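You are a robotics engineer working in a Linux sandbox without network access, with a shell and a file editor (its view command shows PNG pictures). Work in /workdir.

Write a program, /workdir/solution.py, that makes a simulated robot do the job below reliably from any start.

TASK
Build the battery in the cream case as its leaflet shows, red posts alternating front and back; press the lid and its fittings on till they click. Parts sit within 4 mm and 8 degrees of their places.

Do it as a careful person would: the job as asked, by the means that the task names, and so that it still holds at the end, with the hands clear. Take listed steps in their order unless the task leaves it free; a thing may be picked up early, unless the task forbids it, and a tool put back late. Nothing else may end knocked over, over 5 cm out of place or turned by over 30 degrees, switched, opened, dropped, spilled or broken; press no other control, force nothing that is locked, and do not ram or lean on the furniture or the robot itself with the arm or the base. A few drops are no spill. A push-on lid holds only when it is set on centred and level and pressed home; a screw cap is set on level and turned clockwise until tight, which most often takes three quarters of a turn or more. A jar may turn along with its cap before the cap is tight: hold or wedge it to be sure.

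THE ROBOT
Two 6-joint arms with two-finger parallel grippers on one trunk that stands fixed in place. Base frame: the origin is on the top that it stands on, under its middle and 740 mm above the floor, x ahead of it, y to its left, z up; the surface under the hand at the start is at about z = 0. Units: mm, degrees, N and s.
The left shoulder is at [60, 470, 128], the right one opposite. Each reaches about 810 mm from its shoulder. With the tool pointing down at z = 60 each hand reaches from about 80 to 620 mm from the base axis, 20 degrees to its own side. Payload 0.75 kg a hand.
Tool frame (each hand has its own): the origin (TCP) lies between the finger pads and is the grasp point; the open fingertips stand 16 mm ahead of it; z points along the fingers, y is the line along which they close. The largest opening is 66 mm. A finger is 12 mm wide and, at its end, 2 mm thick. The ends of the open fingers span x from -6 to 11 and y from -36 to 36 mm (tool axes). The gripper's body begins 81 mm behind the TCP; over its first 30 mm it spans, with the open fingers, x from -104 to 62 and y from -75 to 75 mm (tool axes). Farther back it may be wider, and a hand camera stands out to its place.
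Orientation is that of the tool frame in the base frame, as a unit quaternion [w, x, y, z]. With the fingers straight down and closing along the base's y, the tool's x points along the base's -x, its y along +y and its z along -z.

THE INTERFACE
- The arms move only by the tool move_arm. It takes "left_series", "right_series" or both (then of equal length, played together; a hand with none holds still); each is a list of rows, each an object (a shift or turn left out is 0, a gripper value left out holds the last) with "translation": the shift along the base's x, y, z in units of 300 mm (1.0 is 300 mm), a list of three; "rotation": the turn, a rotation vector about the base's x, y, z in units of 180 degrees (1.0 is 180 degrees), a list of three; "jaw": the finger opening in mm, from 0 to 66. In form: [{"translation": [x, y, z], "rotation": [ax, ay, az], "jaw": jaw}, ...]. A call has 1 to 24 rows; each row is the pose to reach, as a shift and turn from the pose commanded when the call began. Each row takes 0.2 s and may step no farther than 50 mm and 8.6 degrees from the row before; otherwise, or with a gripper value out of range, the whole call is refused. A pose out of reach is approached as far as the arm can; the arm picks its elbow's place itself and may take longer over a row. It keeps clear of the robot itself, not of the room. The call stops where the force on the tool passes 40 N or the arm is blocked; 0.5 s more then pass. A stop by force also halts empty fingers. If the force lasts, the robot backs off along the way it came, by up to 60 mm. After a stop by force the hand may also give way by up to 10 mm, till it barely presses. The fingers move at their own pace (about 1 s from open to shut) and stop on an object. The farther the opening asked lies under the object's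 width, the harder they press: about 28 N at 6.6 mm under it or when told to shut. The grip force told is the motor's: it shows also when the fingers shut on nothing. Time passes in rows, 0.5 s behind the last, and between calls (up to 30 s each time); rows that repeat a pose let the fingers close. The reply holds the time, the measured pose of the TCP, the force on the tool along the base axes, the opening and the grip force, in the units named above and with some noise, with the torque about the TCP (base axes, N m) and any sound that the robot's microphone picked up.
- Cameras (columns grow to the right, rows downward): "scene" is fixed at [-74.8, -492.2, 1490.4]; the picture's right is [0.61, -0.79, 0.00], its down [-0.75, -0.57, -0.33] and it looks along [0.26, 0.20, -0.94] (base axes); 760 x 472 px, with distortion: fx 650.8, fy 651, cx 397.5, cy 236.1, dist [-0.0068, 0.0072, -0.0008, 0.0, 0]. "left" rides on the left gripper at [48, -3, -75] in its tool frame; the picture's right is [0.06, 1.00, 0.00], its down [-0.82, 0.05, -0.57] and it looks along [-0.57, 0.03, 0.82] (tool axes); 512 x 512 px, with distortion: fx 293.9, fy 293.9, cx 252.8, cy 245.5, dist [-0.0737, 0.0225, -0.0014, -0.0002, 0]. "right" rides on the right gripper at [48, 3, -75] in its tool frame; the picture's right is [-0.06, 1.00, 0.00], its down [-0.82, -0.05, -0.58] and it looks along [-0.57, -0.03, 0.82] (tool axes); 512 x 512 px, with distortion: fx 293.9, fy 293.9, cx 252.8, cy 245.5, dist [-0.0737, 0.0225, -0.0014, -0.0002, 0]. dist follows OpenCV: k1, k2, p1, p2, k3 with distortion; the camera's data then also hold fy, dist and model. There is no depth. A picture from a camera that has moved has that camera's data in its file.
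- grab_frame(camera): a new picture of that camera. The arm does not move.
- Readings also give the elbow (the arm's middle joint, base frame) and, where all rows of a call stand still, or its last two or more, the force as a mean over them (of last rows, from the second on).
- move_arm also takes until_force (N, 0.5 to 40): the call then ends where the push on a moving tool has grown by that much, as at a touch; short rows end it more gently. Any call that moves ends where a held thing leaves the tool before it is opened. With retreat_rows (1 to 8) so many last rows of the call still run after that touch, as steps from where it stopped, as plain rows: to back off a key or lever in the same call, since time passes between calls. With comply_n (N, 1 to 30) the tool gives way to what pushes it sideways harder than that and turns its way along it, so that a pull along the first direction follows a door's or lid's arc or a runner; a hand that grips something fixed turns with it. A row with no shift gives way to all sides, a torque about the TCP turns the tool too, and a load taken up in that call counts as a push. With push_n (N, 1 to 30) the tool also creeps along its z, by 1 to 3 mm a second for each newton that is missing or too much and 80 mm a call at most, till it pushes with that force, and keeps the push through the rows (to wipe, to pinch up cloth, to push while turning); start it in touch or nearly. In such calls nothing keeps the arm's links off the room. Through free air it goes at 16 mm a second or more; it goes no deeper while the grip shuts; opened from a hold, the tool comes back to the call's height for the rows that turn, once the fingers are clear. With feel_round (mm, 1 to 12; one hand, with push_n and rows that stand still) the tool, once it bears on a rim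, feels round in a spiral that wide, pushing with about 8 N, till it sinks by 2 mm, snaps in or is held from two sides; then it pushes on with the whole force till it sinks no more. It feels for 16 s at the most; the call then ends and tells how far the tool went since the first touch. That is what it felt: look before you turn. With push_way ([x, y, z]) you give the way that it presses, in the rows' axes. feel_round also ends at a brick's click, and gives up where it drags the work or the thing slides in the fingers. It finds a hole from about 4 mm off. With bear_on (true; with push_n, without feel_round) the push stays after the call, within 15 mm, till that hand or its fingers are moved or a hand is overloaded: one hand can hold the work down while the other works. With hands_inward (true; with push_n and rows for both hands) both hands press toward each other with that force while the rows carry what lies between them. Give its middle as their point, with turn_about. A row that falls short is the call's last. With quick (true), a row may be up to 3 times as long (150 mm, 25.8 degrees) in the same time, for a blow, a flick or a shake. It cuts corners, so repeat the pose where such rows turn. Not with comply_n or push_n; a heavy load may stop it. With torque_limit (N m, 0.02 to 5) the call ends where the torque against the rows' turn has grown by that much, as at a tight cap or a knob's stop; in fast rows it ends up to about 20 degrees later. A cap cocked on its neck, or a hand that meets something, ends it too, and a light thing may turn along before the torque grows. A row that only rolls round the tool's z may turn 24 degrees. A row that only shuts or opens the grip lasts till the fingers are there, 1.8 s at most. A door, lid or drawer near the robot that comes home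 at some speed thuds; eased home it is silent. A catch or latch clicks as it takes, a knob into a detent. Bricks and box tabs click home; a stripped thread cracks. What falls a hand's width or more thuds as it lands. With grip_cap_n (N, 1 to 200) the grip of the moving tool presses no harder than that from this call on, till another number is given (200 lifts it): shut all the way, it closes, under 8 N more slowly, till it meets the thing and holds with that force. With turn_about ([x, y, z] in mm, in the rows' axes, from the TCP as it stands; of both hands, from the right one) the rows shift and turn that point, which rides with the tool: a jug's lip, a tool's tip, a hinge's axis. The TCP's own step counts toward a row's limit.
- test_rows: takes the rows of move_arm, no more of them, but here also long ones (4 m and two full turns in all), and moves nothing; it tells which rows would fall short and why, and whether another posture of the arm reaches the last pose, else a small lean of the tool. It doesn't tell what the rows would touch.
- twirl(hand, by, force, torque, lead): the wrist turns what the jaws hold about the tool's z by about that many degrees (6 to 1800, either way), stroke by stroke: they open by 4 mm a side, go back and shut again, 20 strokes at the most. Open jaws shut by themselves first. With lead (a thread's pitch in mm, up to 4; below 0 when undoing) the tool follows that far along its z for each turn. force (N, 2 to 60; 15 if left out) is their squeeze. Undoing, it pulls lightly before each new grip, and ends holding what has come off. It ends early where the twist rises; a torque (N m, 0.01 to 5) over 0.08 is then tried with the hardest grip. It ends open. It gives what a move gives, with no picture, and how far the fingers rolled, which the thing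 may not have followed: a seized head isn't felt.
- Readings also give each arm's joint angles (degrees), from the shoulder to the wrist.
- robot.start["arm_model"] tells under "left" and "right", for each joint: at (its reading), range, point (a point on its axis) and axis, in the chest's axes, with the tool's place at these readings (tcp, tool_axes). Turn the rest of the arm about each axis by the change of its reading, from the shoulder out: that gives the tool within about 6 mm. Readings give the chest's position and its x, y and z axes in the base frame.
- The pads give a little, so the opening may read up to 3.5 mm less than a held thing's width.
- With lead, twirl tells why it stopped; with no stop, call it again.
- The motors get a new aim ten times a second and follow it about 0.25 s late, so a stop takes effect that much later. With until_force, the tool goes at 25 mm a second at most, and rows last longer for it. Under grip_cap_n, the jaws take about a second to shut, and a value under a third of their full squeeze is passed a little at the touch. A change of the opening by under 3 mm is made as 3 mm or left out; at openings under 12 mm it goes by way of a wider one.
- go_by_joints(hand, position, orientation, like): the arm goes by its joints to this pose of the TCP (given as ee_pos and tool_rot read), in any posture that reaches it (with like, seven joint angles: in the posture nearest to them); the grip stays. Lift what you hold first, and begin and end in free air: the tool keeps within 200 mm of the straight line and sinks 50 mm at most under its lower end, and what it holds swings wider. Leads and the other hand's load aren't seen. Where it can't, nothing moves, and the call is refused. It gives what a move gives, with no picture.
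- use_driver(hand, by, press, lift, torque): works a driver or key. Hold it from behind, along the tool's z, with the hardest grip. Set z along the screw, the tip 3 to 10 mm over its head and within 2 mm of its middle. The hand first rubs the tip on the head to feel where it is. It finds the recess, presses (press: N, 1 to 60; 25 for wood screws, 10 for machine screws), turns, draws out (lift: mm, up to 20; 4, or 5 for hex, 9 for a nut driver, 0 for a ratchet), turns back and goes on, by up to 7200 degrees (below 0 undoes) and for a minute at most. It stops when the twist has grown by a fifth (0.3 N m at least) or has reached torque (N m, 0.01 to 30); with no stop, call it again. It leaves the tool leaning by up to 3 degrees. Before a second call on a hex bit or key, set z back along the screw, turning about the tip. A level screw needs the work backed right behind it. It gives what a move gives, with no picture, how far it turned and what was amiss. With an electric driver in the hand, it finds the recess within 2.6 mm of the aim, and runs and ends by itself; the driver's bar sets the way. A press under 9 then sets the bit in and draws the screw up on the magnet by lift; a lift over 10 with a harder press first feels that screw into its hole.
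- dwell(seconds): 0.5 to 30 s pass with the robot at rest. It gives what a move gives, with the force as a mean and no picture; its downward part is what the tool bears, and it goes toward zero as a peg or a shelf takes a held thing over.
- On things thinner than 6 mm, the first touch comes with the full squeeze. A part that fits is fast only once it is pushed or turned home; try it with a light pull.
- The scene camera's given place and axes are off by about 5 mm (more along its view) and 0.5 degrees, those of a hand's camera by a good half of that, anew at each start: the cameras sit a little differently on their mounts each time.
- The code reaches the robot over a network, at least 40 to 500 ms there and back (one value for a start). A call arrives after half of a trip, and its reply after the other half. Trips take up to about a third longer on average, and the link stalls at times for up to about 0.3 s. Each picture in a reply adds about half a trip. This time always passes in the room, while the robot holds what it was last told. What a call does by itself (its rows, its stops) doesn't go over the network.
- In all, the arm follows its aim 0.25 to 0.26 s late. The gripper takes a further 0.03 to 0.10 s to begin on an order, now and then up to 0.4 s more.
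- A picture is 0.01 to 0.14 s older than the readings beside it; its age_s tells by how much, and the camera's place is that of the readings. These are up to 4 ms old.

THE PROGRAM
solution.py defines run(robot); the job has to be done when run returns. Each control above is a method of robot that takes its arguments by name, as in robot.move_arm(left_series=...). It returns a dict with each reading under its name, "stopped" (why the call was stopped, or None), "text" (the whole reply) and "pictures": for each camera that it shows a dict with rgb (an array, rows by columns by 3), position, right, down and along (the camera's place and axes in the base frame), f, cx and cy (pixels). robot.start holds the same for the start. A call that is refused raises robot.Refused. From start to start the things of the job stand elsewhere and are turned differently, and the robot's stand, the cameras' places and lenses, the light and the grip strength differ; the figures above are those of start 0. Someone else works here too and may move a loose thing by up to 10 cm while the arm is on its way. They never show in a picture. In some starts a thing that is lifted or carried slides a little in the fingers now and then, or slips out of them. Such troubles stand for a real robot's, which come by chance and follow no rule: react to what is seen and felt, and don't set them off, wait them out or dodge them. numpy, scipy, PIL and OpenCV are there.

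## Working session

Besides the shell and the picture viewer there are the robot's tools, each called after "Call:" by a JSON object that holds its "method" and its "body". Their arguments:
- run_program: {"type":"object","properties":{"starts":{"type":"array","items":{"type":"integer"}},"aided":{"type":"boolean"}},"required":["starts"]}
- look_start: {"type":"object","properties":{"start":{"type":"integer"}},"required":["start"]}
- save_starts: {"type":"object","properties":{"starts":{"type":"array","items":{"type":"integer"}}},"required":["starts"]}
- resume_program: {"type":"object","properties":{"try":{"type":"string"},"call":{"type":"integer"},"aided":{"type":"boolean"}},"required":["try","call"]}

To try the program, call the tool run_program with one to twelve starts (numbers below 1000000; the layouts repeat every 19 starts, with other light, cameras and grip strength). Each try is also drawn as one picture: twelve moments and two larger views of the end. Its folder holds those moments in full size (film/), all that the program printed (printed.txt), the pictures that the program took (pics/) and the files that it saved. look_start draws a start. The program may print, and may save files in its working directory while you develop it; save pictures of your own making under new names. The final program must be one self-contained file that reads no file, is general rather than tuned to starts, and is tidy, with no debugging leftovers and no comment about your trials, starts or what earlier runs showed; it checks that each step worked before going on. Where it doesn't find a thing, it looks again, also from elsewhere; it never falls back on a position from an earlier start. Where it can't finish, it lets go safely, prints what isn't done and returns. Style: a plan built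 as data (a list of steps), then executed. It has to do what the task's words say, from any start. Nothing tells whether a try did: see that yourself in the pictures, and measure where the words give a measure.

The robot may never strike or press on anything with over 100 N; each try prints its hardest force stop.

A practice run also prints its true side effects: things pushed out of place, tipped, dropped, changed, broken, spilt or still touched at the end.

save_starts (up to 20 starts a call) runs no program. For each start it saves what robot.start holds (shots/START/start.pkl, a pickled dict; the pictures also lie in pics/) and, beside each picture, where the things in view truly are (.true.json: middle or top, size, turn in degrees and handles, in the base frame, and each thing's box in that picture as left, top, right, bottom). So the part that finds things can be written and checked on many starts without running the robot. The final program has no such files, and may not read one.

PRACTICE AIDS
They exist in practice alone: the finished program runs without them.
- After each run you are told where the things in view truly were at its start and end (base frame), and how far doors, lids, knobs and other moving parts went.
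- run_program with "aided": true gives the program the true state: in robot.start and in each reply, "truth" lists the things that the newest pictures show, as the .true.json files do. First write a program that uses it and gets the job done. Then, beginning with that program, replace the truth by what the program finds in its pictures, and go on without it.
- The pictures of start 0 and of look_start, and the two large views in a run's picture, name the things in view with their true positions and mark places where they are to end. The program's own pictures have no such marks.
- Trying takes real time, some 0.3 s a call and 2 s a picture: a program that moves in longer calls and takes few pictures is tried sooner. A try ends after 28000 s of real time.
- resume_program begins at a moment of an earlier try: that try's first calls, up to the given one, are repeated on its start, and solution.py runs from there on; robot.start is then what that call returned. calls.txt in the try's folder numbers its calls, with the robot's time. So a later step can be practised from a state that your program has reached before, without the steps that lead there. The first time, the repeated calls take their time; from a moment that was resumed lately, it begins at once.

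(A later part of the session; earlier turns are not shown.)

```bash
cd /workdir/dev; cat parts/p1*.py parts/p2*.py
```

```text
import heapq
import itertools

import cv2
import numpy as np
from scipy.spatial.transform import Rotation


# ---------------------------------------------------------------- rigid motions

def rx(a):
    c, s = np.cos(a), np.sin(a)
    return np.array([[1, 0, 0], [0, c, -s], [0, s, c]])


def ry(a):
    c, s = np.cos(a), np.sin(a)
    return np.array([[c, 0, s], [0, 1, 0], [-s, 0, c]])


def rz(a):
    c, s = np.cos(a), np.sin(a)
    return np.array([[c, -s, 0], [s, c, 0], [0, 0, 1]])


def pose(R=None, p=(0, 0, 0)):
    T = np.eye(4)
    T[:3, 3] = p
    if R is not None:
        T[:3, :3] = R
    return T


def place(x=0, y=0, z=0, yaw=0):
    return pose(rz(np.radians(yaw)), (x, y, z))


def inv(T):
    return pose(T[:3, :3].T, -T[:3, :3].T @ T[:3, 3])


def apply(T, points):
    return np.asarray(points) @ T[:3, :3].T + T[:3, 3]


def twist(v):
    return pose(Rotation.from_rotvec(v[3:]).as_matrix(), v[:3])


def untwist(T):
    return np.r_[T[:3, 3], Rotation.from_matrix(T[:3, :3]).as_rotvec()]


def adjoint(T):
    R, (x, y, z) = T[:3, :3], T[:3, 3]
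    return np.block([[R, np.array([[0, -z, y], [z, 0, -x], [-y, x, 0]]) @ R], [np.zeros((3, 3)), R]])


def shifted(T, x=0, y=0, z=0):
    return pose(T[:3, :3], T[:3, 3] + (x, y, z))


def between(A, B, share):
    turn = Rotation.from_matrix(B[:3, :3] @ A[:3, :3].T).as_rotvec()
    return pose(Rotation.from_rotvec(turn * share).as_matrix() @ A[:3, :3],
                A[:3, 3] + share * (B[:3, 3] - A[:3, 3]))


def apart(A, B):
    """Distance (mm) and angle (degrees) between two poses."""
    v = untwist(inv(A) @ B)
    return np.linalg.norm(v[:3]), np.degrees(np.linalg.norm(v[3:]))


def yaw_of(T):
    return np.degrees(np.arctan2(T[1, 0], T[0, 0]))


def tilt_of(T):
    return np.degrees(np.arccos(np.clip(T[2, 2], -1, 1)))


def spread(mm, degrees):
    """Covariance of a pose from its deviations along and about its own axes."""
    return np.diag(np.r_[np.broadcast_to(mm, 3), np.radians(np.broadcast_to(degrees, 3))] ** 2)


def carried(covariance, T):
    """A covariance given in the frame T, as seen from outside that frame."""
    return adjoint(T) @ covariance @ adjoint(T).T


def pointing(yaw=0, lean=0):
    """Tool axes: fingers down, turned by yaw, then leaning about the line along which they close."""
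    return rz(np.radians(yaw)) @ ry(-np.radians(lean)) @ np.diag([-1., 1, -1])


# ---------------------------------------------------------------- the arms' kinematics

SHOULDER = {'left': np.array([60, 470, 128.]), 'right': np.array([60, -470, 128.])}
BONES = [(0, 0, 0), (0, 0, 0), (59.55, 0, 300), (0, 0, 300), (0, 0, 0), (0, 0, 0)]
HINGES = [rz, ry, ry, rz, ry, rz]
AXES = (2, 1, 1, 2, 1, 2)
SOFTNESS = np.radians([.25, .28, .28, .6, .6, 0])  # turn of each joint under 1 N m
HAND_LENGTH = 199.75
LOWEST = np.radians([-170, -100, 39, -100, 15, -171])
HIGHEST = np.radians([170, 67, 170, 100, 123, 171])


def forward(hand, q):
    upper = rz(q[0]) @ ry(q[1])
    fore = upper @ ry(q[2])
    R = fore @ rz(q[3]) @ ry(q[4]) @ rz(q[5])
    return pose(R, SHOULDER[hand] + upper @ BONES[2] + fore @ BONES[3] + R[:, 2] * HAND_LENGTH)


def backward(hand, T):
    """Joint angles, elbow up, for a tool pose; beyond reach, those of the stretched arm."""
    wrist = T[:3, 3] - HAND_LENGTH * T[:3, 2] - SHOULDER[hand]
    a, b, crank = np.hypot(BONES[2][0], BONES[2][2]), BONES[3][2], np.arctan2(BONES[2][0], BONES[2][2])
    bend = np.arccos(np.clip((wrist @ wrist - a * a - b * b) / (2 * a * b), -1, 1))
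    q0 = np.arctan2(wrist[1], wrist[0])
    q1 = np.arctan2(np.hypot(*wrist[:2]), wrist[2]) - np.arctan2(b * np.sin(bend), a + b * np.cos(bend)) - crank
    M = (rz(q0) @ ry(q1 + bend + crank)).T @ T[:3, :3]
    return np.array([q0, q1, bend + crank, np.arctan2(M[1, 2], M[0, 2]),
                     np.arccos(np.clip(M[2, 2], -1, 1)), np.arctan2(M[2, 1], -M[2, 0])])


def read_pose(reply, hand):
    w, x, y, z = reply[hand + '_tool_rot']
    return pose(Rotation.from_quat([x, y, z, w]).as_matrix(), reply[hand + '_ee_pos'])


def camera_pose(picture):
    u, _, vt = np.linalg.svd(np.array([picture['right'], picture['down'], picture['along']], float).T)
    return pose(u @ vt, picture['position'])


class Calibration:
    """Where tool and camera truly are: a small rigid error before each joint and in the camera's mount."""

    def __init__(self, hand, start):
        self.hand = hand
        self.mount = inv(read_pose(start, hand)) @ camera_pose(start['pictures'][hand])
        self.forget()

    def forget(self):
        prior = np.tile([.3, .3, .3, .1, .1, .1], (7, 1))
        prior[0, :5] = 3, 3, 1.5, .3, .3
        prior[1, 3] = .3
        prior[range(6), (5, 4, 4, 5, 4, 5)] = 1.2, .7, .7, 3, 2, 3
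        prior[6] = 3, 3, 4, .3, .3, .3
        prior[:, 3:] = np.radians(prior[:, 3:])
        self.covariance = np.diag(prior.ravel() ** 2)
        self.adopt(np.zeros(42))

    def adopt(self, errors):
        self.errors = errors
        self.steps = [pose(p=BONES[j]) @ twist(errors[6 * j:6 * j + 6]) for j in range(6)]
        self.eye = self.mount @ twist(errors[36:])

    def chain(self, q):
        T, frames = pose(p=SHOULDER[self.hand]), []
        for step, hinge, angle in zip(self.steps, HINGES, q):
            frames.append(T @ step)
            T = frames[-1] @ pose(hinge(angle))
        tool = T @ pose(p=(0, 0, HAND_LENGTH))
        return tool, frames + [tool @ self.eye]

    def tool(self, q):
        return self.chain(q)[0]

    def joints(self, T):
        """The joint readings at which the tool truly is at T."""
        q = backward(self.hand, T)
        for _ in range(4):
            q = backward(self.hand, T @ inv(self.tool(q)) @ forward(self.hand, q))
        return q

    def sensitivity(self, q, T):
        """How the seen pose of a thing at T changes with the errors."""
        return np.hstack([adjoint(inv(T) @ frame) for frame in self.chain(q)[1]])

    def solve(self, prior, sightings, guess, doubt):
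        """Fits the errors and one thing's pose to its sightings: joints, pose in the camera, covariance."""
        errors, covariance = prior
        firm = np.linalg.inv(np.block([[covariance, np.zeros((42, 6))], [np.zeros((6, 42)), doubt]]))
        T = guess
        for round_ in range(8):
            H, b = firm.copy(), -firm @ np.r_[self.errors - errors, untwist(inv(guess) @ T)]
            misfits = []
            for q, seen, covariance in sightings:
                e = untwist(inv(T) @ self.tool(q) @ self.eye @ seen)
                J = np.c_[self.sensitivity(q, T), -np.eye(6)]
                weight = np.linalg.inv(covariance)
                misfits.append(e @ weight @ e)
                weight = weight / (1 + misfits[-1] / (12 * 8 ** max(0, 4 - round_)))
                H += J.T @ weight @ J
                b -= J.T @ weight @ e
            step = np.linalg.solve(H, b)
            self.adopt(self.errors + step[:42])
            T = T @ twist(step[42:])
        self.covariance = np.linalg.inv(H)[:42, :42]
        return T, np.array(misfits)


# ---------------------------------------------------------------- shapes, as solids and as edges to be seen

ANY = np.zeros(3)
BRIGHT = np.array([.577, .577, .577])
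RED = np.array([.816, -.408, -.408])
GREEN = np.array([-.408, .816, -.408])
BLUE = np.array([-.707, 0, .707])
YELLOW = np.array([.408, .408, -.816])


class Shape:
    """Boxes and upright cylinders, with edge points: place, tangent, outward, colour inside less outside."""

    def __init__(self, tint=ANY):
        self.tint = tint
        self.boxes, self.cylinders, self.flanks, self.edges = [], [], [], []

    def edge(self, points, tangent, outward, hue):
        self.edges.append(np.hstack(np.broadcast_arrays(points, tangent, outward, hue)))

    def line(self, a, b, outward, gap, hue=ANY):
        a, b = np.array(a, float), np.array(b, float)
        length = np.linalg.norm(b - a)
        share = np.linspace(0, 1, max(int(length / gap), 2) + 2)[1:-1, None]
        self.edge(a + share * (b - a), (b - a) / length, outward, hue)

    def frame(self, x0, x1, y0, y1, z, gap, hue=ANY):
        for x, y, side in ((x0, y0, -1), (x1, y1, 1)):
            self.line((x0, y, z), (x1, y, z), (0, side, 0), gap, hue)
            self.line((x, y0, z), (x, y1, z), (side, 0, 0), gap, hue)

    def ring(self, x, y, z, r, count, hue=ANY):
        a = (np.arange(count) + .5) * 2 * np.pi / count
        outward = np.c_[np.cos(a), np.sin(a), 0 * a]
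        self.edge(outward * r + (x, y, z), np.c_[-np.sin(a), np.cos(a), 0 * a], outward, hue)

    def box(self, x0, x1, y0, y1, z0, z1, gap=None, top=ANY, foot=True):
        self.boxes.append(((x0, y0, z0), (x1, y1, z1)))
        if gap:
            self.frame(x0, x1, y0, y1, z1, gap, top)
            if foot:
                self.frame(x0, x1, y0, y1, z0, gap)
            for x in (x0, x1):
                for y in (y0, y1):
                    self.line((x, y, z0), (x, y, z1), (x - (x0 + x1) / 2, y - (y0 + y1) / 2, 0), gap)

    def cylinder(self, x, y, r, z0, z1, count=0, top=True, foot=False):
        self.cylinders.append((x, y, r, z0, z1))
        if count:
            self.flanks.append((x, y, r, z0, z1, max(2, int(count * (z1 - z0) / (7 * r)))))
            for z, shown in ((z0, foot), (z1, top)):
                if shown:
                    self.ring(x, y, z, r, count)

    def distance(self, points):
        """How far each point lies outside the solids; below 0 within."""
        gaps = []
        if self.boxes:
            B = np.array(self.boxes, float)
            gaps.append(np.maximum(B[:, 0] - points[:, None], points[:, None] - B[:, 1]))
        if self.cylinders:
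            C, z = np.array(self.cylinders, float), points[:, 2:]
            side = np.linalg.norm(points[:, None, :2] - C[:, :2], axis=2) - C[:, 2]
            gaps.append(np.stack([side, np.maximum(C[:, 3] - z, z - C[:, 4]), side * 0 - 1e3], 2))
        gaps = np.concatenate(gaps, 1)
        return (np.linalg.norm(gaps.clip(0), axis=2) + gaps.max(2).clip(None, 0)).min(1)

    def edge_points(self, eye):
        rows = list(self.edges)
        for x, y, r, z0, z1, count in self.flanks:
            distance = np.hypot(eye[0] - x, eye[1] - y)
            if distance > 1.5 * r:
                for a in np.arctan2(eye[1] - y, eye[0] - x) + np.arccos(r / distance) * np.array([-1, 1]):
                    row = np.tile([x + r * np.cos(a), y + r * np.sin(a), 0, 0, 0, 1, np.cos(a), np.sin(a), 0, 0, 0, 0], (count, 1))
                    row[:, 2] = np.linspace(z0, z1, count + 2)[1:-1]
                    rows.append(row)
        return np.vstack(rows)

    def hides(self, eye, points, grow=-.2, reach=1.):
        """Whether a solid lies on the ray from the eye to each point (farther, with a reach over 1)."""
        D = points - eye
        D = np.where(abs(D) < 1e-9, 1e-9, D)
        hidden = np.zeros(len(points), bool)
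        if self.boxes:
            B = np.array(self.boxes, float)
            a, b = (B[:, 0] - grow - eye) / D[:, None], (B[:, 1] + grow - eye) / D[:, None]
            enter, leave = np.minimum(a, b).max(2), np.maximum(a, b).min(2)
            hidden |= ((enter < leave) & (enter < reach) & (leave > 0)).any(1)
        if self.cylinders:
            C = np.array(self.cylinders, float)
            e = eye[:2] - C[:, :2]
            A, B = (D[:, :2] ** 2).sum(1)[:, None], D[:, :2] @ e.T
            square = B * B - A * ((e * e).sum(1) - (C[:, 2] + grow) ** 2)
            root = np.sqrt(np.maximum(square, 0))
            a, b = (C[:, 3] - grow - eye[2]) / D[:, 2:], (C[:, 4] + grow - eye[2]) / D[:, 2:]
            enter = np.maximum((-B - root) / A, np.minimum(a, b))
            leave = np.minimum((root - B) / A, np.maximum(a, b))
            hidden |= ((square > 0) & (enter < leave) & (enter < reach) & (leave > 0)).any(1)
        return hidden


# A finger in sections along the tool's z: z, x from, x to, and its inner and outer y beyond half the opening.
FINGER = [(16, -3, 8.5, 0, 2), (0, -9, 14, 1.5, 11), (-20, -17, 20, 3.5, 19), (-45, -26, 30, 6, 26), (-62, -26, 30, 7, 26)]


class View:
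    """A picture with its lens and the camera's true pose."""

    def __init__(self, picture, T):
        self.T, self.q, self.hand, self.labels = T, None, None, None
        self.rgb = picture['rgb']
        self.size = np.array(self.rgb.shape[1::-1])
        self.focal = np.array([picture['f'], picture.get('fy', picture['f'])])
        self.centre = np.array([picture['cx'], picture['cy']])
        self.lens = np.array(picture['dist'], float)
        self.masked = np.zeros(self.rgb.shape[:2], np.uint8)

    def project(self, points):
        """Pixels of points given in the camera's frame."""
        z = np.maximum(points[..., 2], 1.)
        x, y = points[..., 0] / z, points[..., 1] / z
        r = np.minimum(x * x + y * y, 4)
        k1, k2, p1, p2, k3 = self.lens
        gain = 1 + r * (k1 + r * (k2 + r * k3))
        return self.centre + self.focal * np.stack([x * gain + 2 * p1 * x * y + p2 * (r + 2 * x * x),
                                                    y * gain + p1 * (r + 2 * y * y) + 2 * p2 * x * y], -1)

    def pixels(self, points):
        return self.project(apply(inv(self.T), points))

    def rays(self, pixels):
        K = np.array([[self.focal[0], 0, self.centre[0]], [0, self.focal[1], self.centre[1]], [0, 0, 1]])
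        flat = cv2.undistortPoints(np.array(pixels, float).reshape(-1, 1, 2), K, self.lens).reshape(-1, 2)
        return np.c_[flat, np.ones(len(flat))] @ self.T[:3, :3].T

    def on_level(self, pixels, z):
        rays = self.rays(pixels)
        return self.T[:3, 3] + rays * (z - self.T[2, 3]) / np.minimum(rays[:, 2:], -.05)

    def shows(self, pixels):
        u, v = np.moveaxis(np.clip(np.round(pixels), 0, self.size - 1).astype(int), -1, 0)
        return (pixels > 3).all(-1) & (pixels < self.size - 4).all(-1) & (self.masked[v, u] == 0)

    def mask_fingers(self, eye, width, margin):
        for side in (-1, 1):
            for pair in zip(FINGER, FINGER[1:]):
                corners = [(x, side * (width / 2 + y), z) for z, x0, x1, y0, y1 in pair for x in (x0, x1) for y in (y0, y1)]
                corners = apply(inv(eye), corners)
                pixels = self.project(corners) if corners[:, 2].min() > 25 else self.centre + .9 * self.focal * corners[:, :2] / np.maximum(corners[:, 2:], 3)
                cv2.fillConvexPoly(self.masked, cv2.convexHull(np.round(pixels).astype(np.int32)), 1)
        self.masked = cv2.dilate(self.masked, cv2.getStructuringElement(cv2.MORPH_ELLIPSE, (2 * margin + 1,) * 2))


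def sample(image, pixels):
    grid = pixels.reshape(len(pixels), -1, 2).astype(np.float32)
    found = cv2.remap(image, grid[..., 0], grid[..., 1], cv2.INTER_LINEAR, borderMode=cv2.BORDER_REPLICATE)
    return found.reshape(pixels.shape[:-1] + image.shape[2:]).astype(np.float32)


# ---------------------------------------------------------------- fitting a shape to pictures

def outline(view, shape, T, others=()):
    """The edge points that the view should show: places, pixels, outward normals and colour steps."""
    seen = inv(view.T) @ T
    eye = inv(seen)[:3, 3]
    rows = shape.edge_points(eye)
    points = apply(seen, rows[:, :3])
    rows = rows[(points[:, 2] > 20) & view.shows(view.project(points))]
    rows = rows[~shape.hides(eye, rows[:, :3])]
    for other, where in others:
        relative = inv(where) @ T
        rows = rows[~other.hides(apply(relative, eye), apply(relative, rows[:, :3]), grow=.7)]
    ray = rows[:, :3] - eye
    across = np.cross(ray / np.linalg.norm(ray, axis=1, keepdims=True), rows[:, 3:6])
    length = np.linalg.norm(across, axis=1)
    rows, across = rows[length > .2], (across / (length[:, None] + 1e-9))[length > .2]
    places, hues = rows[:, :3], rows[:, 9:]
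    across *= np.where((across * rows[:, 6:9]).sum(1) < 0, -1, 1)[:, None]
    before, behind = (shape.hides(eye, places + step * across, grow=0, reach=9.) for step in (.4, -.4))
    rim = (before != behind) & ~hues.any(1)
    hues = np.where(rim[:, None], shape.tint, hues)
    across[rim & before] *= -1
    pixels = view.project(apply(seen, places))
    along = view.project(apply(seen, places + .1 * rows[:, 3:6])) - pixels
    normals = np.c_[along[:, 1], -along[:, 0]] / (np.linalg.norm(along, axis=1, keepdims=True) + 1e-12)
    normals *= np.sign(((view.project(apply(seen, places + .1 * across)) - pixels) * normals).sum(1))[:, None]
    return places, pixels, normals, hues


def nearest_steps(view, pixels, normals, hues, width):
    """For each edge point, how far along its normal the picture has a fitting step, and how clear that is."""
    offsets = np.arange(-int(2 * width) - 2, int(2 * width) + 2.1, .5)
    grid = pixels[:, None] + offsets[:, None] * normals[:, None]
    along = np.c_[-normals[:, 1], normals[:, 0]][:, None]
    colours = cv2.GaussianBlur(sum(sample(view.rgb, grid + k * along) for k in (-1, 0, 1)) / 3, (7, 1), 1.2)
    steps = (colours[:, :-4] - colours[:, 4:]) / 2
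    strength = np.where(hues.any(1)[:, None], (steps * hues[:, None]).sum(2), np.linalg.norm(steps, axis=2))
    a, b, c = strength[:, :-2], strength[:, 1:-1], strength[:, 2:]
    contrast = np.maximum(b, 0) / (colours[:, 3:-3].mean(2) + 30)
    merit = ((b >= a) & (b > c) & (contrast > .012)) * contrast / (contrast + .05) * np.exp(-.5 * (offsets[3:-3] / width) ** 2)
    best = np.arange(len(merit)), merit.argmax(1)
    a, b, c, contrast = a[best], b[best], c[best], contrast[best]
    return (offsets[3:-3][best[1]] + .25 * (a - c) / np.minimum(a - 2 * b + c, -1e-6),
            (merit[best] > 0) * contrast / (contrast + .03))


class Fit:
    def __init__(self, T, covariance, score, count):
        self.T, self.covariance, self.score, self.count = T, covariance, score, count


def refine(views, shape, guess, doubt, others=(), start=None, widths=(3, 2, 1.5, 1, 1)):
    """Draws the shape onto the edges of the pictures. The score is the share of its edges that were found."""
    T, firm = guess if start is None else start, np.linalg.inv(doubt)
    for width in widths:
        found = []
        for view in views:
            places, pixels, normals, hues = outline(view, shape, T, others)
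            if len(places):
                seen = inv(view.T) @ T
                slope = np.stack([((view.project(apply(seen, places + .01 * axis)) - pixels) * normals).sum(1) / .01
                                  for axis in np.eye(3)], 1)
                found.append(np.column_stack([slope, np.cross(places, slope), *nearest_steps(view, pixels, normals, hues, width)]))
        if sum(map(len, found)) < 8:
            return Fit(guess, doubt, 0, 0)
        found = np.vstack(found)
        J, offset, clear = found[:, :6], found[:, 6], found[:, 7]
        step, pull = np.zeros(6), firm @ untwist(inv(guess) @ T)
        for _ in range(3):
            weight = clear / (1 + ((offset - J @ step) / (.6 * width)) ** 2) ** 2
            H = J.T @ (weight[:, None] * J) + firm
            step = np.linalg.solve(H, J.T @ (weight * offset) - pull)
        T = T @ twist(step)
    return Fit(T, np.linalg.inv(H), (clear * (abs(offset - J @ step) < 1)).mean(), len(found))


def search(views, shape, guess, doubt, others=(), tries=1200, seed=0):
    """Tries many poses around a guess, coarse to fine, and gives the one whose edges lie best."""
    rng, edges = np.random.default_rng(seed), []
    for view in views:
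        places, _, normals, hues = outline(view, shape, guess, others)
        chosen = rng.permutation(len(places))[:int(140 / len(views) ** .6)]
        if len(chosen) >= 8:
            edges.append((view, places[chosen], normals[chosen].astype(np.float32), hues[chosen].astype(np.float32)))
    root, middle, scatter, best = np.linalg.cholesky(doubt), np.zeros(6), np.eye(6), np.zeros((1, 6))
    for blur in (3, 2, 1.5, 1) if edges else ():
        draws = middle + rng.standard_normal((tries, 6)) @ scatter.T
        draws[0] = middle
        moves, steps = draws @ root.T, []
        turns = Rotation.from_rotvec(moves[:, 3:]).as_matrix().transpose(0, 2, 1)
        for view, places, normals, hues in edges:
            image = cv2.GaussianBlur(view.rgb.astype(np.float32), (0, 0), blur)
            scale = blur / 8 / (image @ np.full((3, 1), 1 / 3, np.float32) + 30)
            pixels = view.project(apply(inv(view.T) @ guess, places @ turns + moves[:, None, :3]).astype(np.float32))
            du, dv = (sample(cv2.Sobel(image, -1, *order) * scale, pixels) for order in ((1, 0), (0, 1)))
            inward = -du * normals[:, :1] - dv * normals[:, 1:]
            askew = np.linalg.norm(dv * normals[:, :1] - du * normals[:, 1:], axis=2)
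            steps.append(np.where(hues.any(1), (inward * hues).sum(2) - .3 * askew, np.linalg.norm(inward, axis=2) - askew).clip(0))
        steps = np.hstack(steps)
        best = draws[np.argsort(.004 * (draws ** 2).sum(1) - (steps / (steps + .06)).mean(1))[:15]]
        middle = best[:3].mean(0)
        scatter = np.linalg.cholesky(.04 * (best - middle).T @ (best - middle) + .03 * scatter @ scatter.T + 1e-6 * np.eye(6))
    return guess @ twist(root @ best[0])


def locate(views, shape, guess, doubt, others=(), good=.6, searches=2, widths=(3, 2, 1.5, 1, 1)):
    """Refines a guess and, while that fits badly, searches around it."""
    best = refine(views, shape, guess, doubt, others, widths=widths)
    for seed in range(searches):
        if best.score >= good:
            break
        start = search(views[-4:], shape, guess, doubt, others, seed=seed)
        best = max(best, refine(views, shape, guess, doubt, others, start), key=lambda fit: fit.score)
    return best
```

```bash
cd /workdir/dev; cat parts/p3*.py parts/p4*.py
```

```text
# ---------------------------------------------------------------- moving an arm

class Trouble(Exception):
    """A step did not go as meant."""


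class Arm:
    """One arm, moved between true poses. Its aim leads the joints by their sag and their friction."""

    def __init__(self, robot, hand):
        self.robot, self.hand = robot, hand
        self.model = Calibration(hand, robot.start)
        self.trim = np.zeros(6)
        self.load = 0.
        self.wall = -565
        self.clicked = False
        self.note(robot.start)
        self.aim, self.adrift = self.q, True

    def note(self, reply):
        self.reply = reply
        self.q = backward(self.hand, read_pose(reply, self.hand))
        self.width = reply[self.hand + '_width']
        self.listen(reply)

    def listen(self, reply):
        self.clicked |= any(sound in str(reply.get('heard')) for sound in ('snap', 'click'))

    @property
    def tool(self):
        return self.model.tool(self.q)

    def elbow_room(self, q):
        """How far the upper arm's corner, which swings out behind the shoulder, keeps from the wall at the right."""
        return SHOULDER[self.hand][1] + 300 * np.sin(q[1]) * np.sin(q[0]) - 45 - self.wall

    def anchor(self, T):
        """Goes to a pose by the robot's own planner, after which the commanded pose is known."""
        turn = Rotation.from_matrix(T[:3, :3]).as_quat()[[3, 0, 1, 2]]
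        self.note(self.robot.go_by_joints(hand=self.hand, position=T[:3, 3].tolist(), orientation=turn.tolist()))
        self.aim, self.adrift = backward(self.hand, T), False

    def play(self, q):
        """Middle and half width of the band in which each joint comes to rest beside its aim."""
        fore = abs(np.sin(q[1] + q[2]))
        shoulder = .1 + (.58 + .34 * self.load) * abs(np.sin(q[1] + .2) + fore)
        elbow = .1 + (.36 + .4 * self.load) * fore
        return (np.radians([0, shoulder, elbow, 0, 0, 0]) + self.trim,
                np.radians([.14, .12 + .55 * shoulder, .15 + .42 * elbow, .17, .22, .25]))

    def rows(self, aims):
        origin = forward(self.hand, self.aim)
        return [{'translation': ((T[:3, 3] - origin[:3, 3]) / 300).tolist(),
                 'rotation': (Rotation.from_matrix(T[:3, :3] @ origin[:3, :3].T).as_rotvec() / np.pi).tolist()}
                for T in (forward(self.hand, aim) for aim in aims)]

    def send(self, aims, jaw=None, **options):
        """One call. False where it was stopped or fell short; after that, or a push, the aim is only a guess."""
        rows = self.rows(aims)
        if jaw is not None:
            rows = [dict(row, jaw=float(np.clip(jaw, 0, 66))) for row in rows]
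        self.note(self.robot.move_arm(**{self.hand + '_series': rows}, **options))
        done = not self.reply['stopped'] and 'out of reach' not in self.reply['text']
        self.aim = aims[-1]
        if options or not done:
            self.aim, self.adrift = self.q - (0 if 'measured one' in self.reply['text'] else self.play(self.q)[0]), True
        return done

    def allows(self, path):
        """Whether the robot would follow these joint angles without meeting itself."""
        picks = np.unique(np.linspace(0, len(path) - 1, 24).round().astype(int))
        try:
            reply = self.robot.test_rows(**{self.hand + '_series': self.rows([path[i] for i in picks])})
        except self.robot.Refused:
            return True
        return 'would fall short' not in reply['text']

    def split(self, a, b, mm=36, degrees=7.):
        """Even steps from one set of joint angles to another, none too long for a row."""
        count = 1
        while True:
            path = [a + (b - a) * i / count for i in range(count + 1)]
            poses = [forward(self.hand, q) for q in path]
            worst = np.max([np.divide(apart(A, B), (mm, degrees)) for A, B in zip(poses, poses[1:])])
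            pace = np.clip((np.degrees(min(a[2], b[2])) - 30) / 4, 2.5, 12)
            worst = max(worst, (np.degrees(abs(b - a)) / (12, 12, pace, 12, 12, 12)).max() / count)
            if worst <= 1:
                return path[1:]
            count = int(count * worst) + 1

    def straight(self, A, B, step=30):
        distance, angle = apart(A, B)
        count = int(max(distance / step, angle / 6)) + 1
        return [self.model.joints(between(A, B, (i + 1) / count)) for i in range(count)]

    def follow(self, path, jaw=None, free=True, **options):
        """Runs through a list of joint angles. In free air it learns how far the joints now sag."""
        start = last = self.q
        way, aims = np.zeros(6), [self.aim]
        for q in path:
            moves = abs(q - last) > np.radians(.15)
            way, last = np.where(moves, np.sign(q - last), way), np.where(moves, q, last)
            sag, band = self.play(q)
            aims += self.split(aims[-1], q - sag + way * band, 48, 8.3)
        for first in range(1, len(aims), 24):
            if not self.send(aims[first:first + 24], jaw, **options):
                return False
        if free:
            self.learn(way * ((self.q - start) * way > np.radians(.8)))
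        return True

    def learn(self, way):
        if self.adrift:
            return
        sag, band = self.play(self.q)
        lag = self.q - self.aim - sag
        self.trim = self.trim + np.where(way != 0, .5 * (lag + way * band), lag - lag.clip(-band, band))

    def line(self, T, step=30, **options):
        return self.follow(self.straight(self.tool, T, step), **options)

    def reaching(self, point, goal):
        """The turn of the first three joints that brings a point riding with the tool to a goal."""
        turn = np.zeros(6)
        for _ in range(2):
            tool, frames = self.model.chain(self.q + turn)
            at = apply(tool, point)
            J = np.stack([np.cross(F[:3, k], at - F[:3, 3]) for F, k in zip(frames, AXES[:3])], 1)
            turn[:3] += np.linalg.solve(J, goal - at)
        return turn

    def radius(self, point):
        return np.hypot(*(apply(self.tool, point) - SHOULDER[self.hand])[:2])

    def nudge(self, turn, free=True):
        """Turns some joints a little, their play taken up first; the others are left without strain.
        The elbow jerks from rest, so it draws back upward and takes a run."""
        start = self.q
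        sag, band = self.play(start)
        way = np.sign(turn)
        way[2] = abs(way[2])
        pull = self.aim + sag - start
        pull = np.where(way == 0, pull.clip(-.5 * band, .5 * band), way * np.maximum(pull * way, .9 * band))
        pull[2] = band[2] if way[2] else pull[2]
        aim = start - sag + pull + turn
        run = [aim - np.radians([0, 0, back, 0, 0, 0]) for back in (2, 2, 1, .3) if way[2]]
        done = self.send(self.split(self.aim, (run or [aim])[0], 20) + run[1:] + [aim] * bool(run))
        if free and done:
            self.learn(way * (np.arange(6) == 2))
        return done

    def correct(self, T, point, above=0., within=.45, turned=.5):
        """One correction toward a pose, judged at a point that rides with the tool. With above, the point is to
        stay that much higher, where the shoulder alone can lower it. True where none was needed."""
        error = untwist(T @ inv(self.tool))[3:]
        turn = self.reaching(point, apply(T, point))
        radius = self.radius(point)
        askew = np.degrees(np.linalg.norm((error - rz(self.q[0]) @ (0, turn[1] + turn[2], turn[0]))[:2])) > 2.5 * turned
        if askew:
            turn = self.model.joints(T) - self.q
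        else:
            turn[5] = (error[2] - turn[0]) / self.tool[2, 2]
        turn[1] -= above / radius
        turn[abs(turn) < (within / radius, (within + .4 * above) / radius, within / 300, .004, .004, np.radians(turned))] = 0
        if turn.any():
            self.nudge(turn)
        return not turn.any()

    def settle(self, T, point=(0, 0, 0), within=.8, turned=1., rounds=5):
        return any(self.correct(T, point, 0, within, turned) for _ in range(rounds))

    def press(self, point):
        """Pushes straight down ever harder, each joint by its share so that the tool does not tilt, till
        something clicks; then eases off."""
        aim, felt = self.q - self.play(self.q)[0], 0
        for force in (12, 19, 25, 30, 33, 35):
            tool, frames = self.model.chain(self.q)
            levers = np.array([np.cross(F[:3, k], apply(tool, point) - F[:3, 3])[2] for F, k in zip(frames, AXES)]) / 1000
            aim = aim - SOFTNESS * levers * np.clip(force - felt, 0, 12)
            done = self.send(self.split(self.aim, aim, 8) + [aim])
            felt = self.reply[self.hand + '_wrist_force'][2]
            note('   press', force, self.reply[self.hand + '_wrist_force'], tw(inv(tool) @ self.tool), self.clicked)
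            if self.clicked or not done:
                break
        self.send(self.split(self.aim, self.q - self.play(self.q)[0]))

    def jaws(self, width):
        self.send([self.aim] * 2, width)
        return self.width

    def look(self, margin=4):
        """A new picture of this arm's camera, with the fingers masked."""
        reply = self.robot.grab_frame(camera=self.hand)
        picture = reply['pictures'][self.hand]
        self.listen(reply)
        self.q = backward(self.hand, camera_pose(picture) @ inv(self.model.mount))
        view = View(picture, self.tool @ self.model.eye)
        view.mask_fingers(self.model.eye, self.width, margin)
        view.q, view.hand = self.q, self.hand
        return view


# ---------------------------------------------------------------- the battery's parts
# Each frame has its origin under the part's middle. The case's x runs from + to -; its label faces -y.

CELL_X = (np.arange(6) - 2.5) * 28
POST_Y = 22


def case_shape():
    shape = Shape()
    shape.box(-85.3, 85.3, -40.8, 40.8, 0, 92)
    shape.frame(-85.3, 85.3, -40.8, 40.8, 92, 4, BRIGHT)
    shape.frame(-85.3, 85.3, -40.8, 40.8, 0, 8)
    for x in (-85.3, 85.3):
        for y in (-40.8, 40.8):
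            shape.line((x, y, 0), (x, y, 92), (x, y, 0), 8)
    for x in CELL_X:
        shape.frame(x - 12.55, x + 12.55, -38.1, 38.1, 92, 4.5, -BRIGHT)
    return shape


def pack_shape():
    """The red post is at -y."""
    shape = Shape()
    shape.box(-11.5, 11.5, -36, 36, 0, 70)
    shape.box(-10.1, 10.1, -37, 37, 0, 73)
    shape.frame(-11.5, 11.5, -36, 36, 0, 3.5)
    for side in (-1, 1):
        for x in (-11.5, 11.5):
            shape.line((x, 36 * side, 0), (x, 36 * side, 70), (x, 36 * side, 0), 6)
        y = side * POST_Y
        shape.box(-11, 11, y - 6, y + 6, 70, 78)
        shape.box(-11.5, 11.5, y - 7, y + 7, 77.8, 82.8)
        shape.frame(-11.5, 11.5, y - 7, y + 7, 82.8, 2.7)
        if side < 0:
            shape.frame(-11.5, 11.5, y - 7, y + 7, 77.8, 2.7, RED)
        shape.cylinder(0, y, 6.8, 82.8, 87.8)
        shape.ring(0, y, 87.8, 6.8, 14)
        shape.cylinder(0, y, 4, 87.8, 102.5, 14)
    return shape


def link_shape():
    shape = Shape()
    shape.box(-23, 23, -8.5, 8.5, 0, 10, 2.5)
    for x in (-14, 14):
        shape.ring(x, 0, 10, 5, 22, -BRIGHT)
    return shape


def pillar_shape():
    shape = Shape()
    shape.cylinder(0, 0, 7.7, 0, 19, 24, top=False, foot=True)
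    shape.cylinder(0, 0, 7.4, 19, 38, 24)
    shape.cylinder(0, 0, 5.7, 38, 40)
    shape.ring(0, 0, 40, 5.7, 14)
    return shape


def lid_shape():
    """The red ring is at -x; both rings are at -y."""
    shape = Shape(BLUE)
    shape.box(-89, 89, -44.5, 44.5, 0, 26.9, 5)
    shape.box(-84, 84, -4, 22, 26.9, 39, 5, foot=False)
    shape.cylinder(14, -26, 9, 26.9, 37, 18)
    shape.ring(14, -26, 37, 5.5, 16, -BRIGHT)
    for x in CELL_X:
        shape.ring(x, 9, 39, 5.8, 16, -BRIGHT)
    shape.ring(-70, -POST_Y, 27.2, 13.4, 24, RED)
    shape.ring(-70, -POST_Y, 27.2, 9.6, 20, -RED)
    shape.ring(70, -POST_Y, 27.2, 13.4, 24, -BLUE)
    return shape


def eye_shape():
    shape = Shape(GREEN)
    shape.cylinder(0, 0, 4.7, 0, 8, 14, top=False, foot=True)
    shape.cylinder(0, 0, 8.3, 8, 17, 30, foot=True)
    return shape


def strip_shape():
    shape = Shape(YELLOW)
    shape.box(-39, 39, -9, 9, 8, 20, 2.5)
    for x in (-28, 0, 28):
        shape.cylinder(x, 0, 5, 0, 8)
    return shape


def cap_shape(tint):
    shape = Shape(tint)
    shape.cylinder(0, 0, 12, 0, 23, 36, foot=True)
    return shape
```

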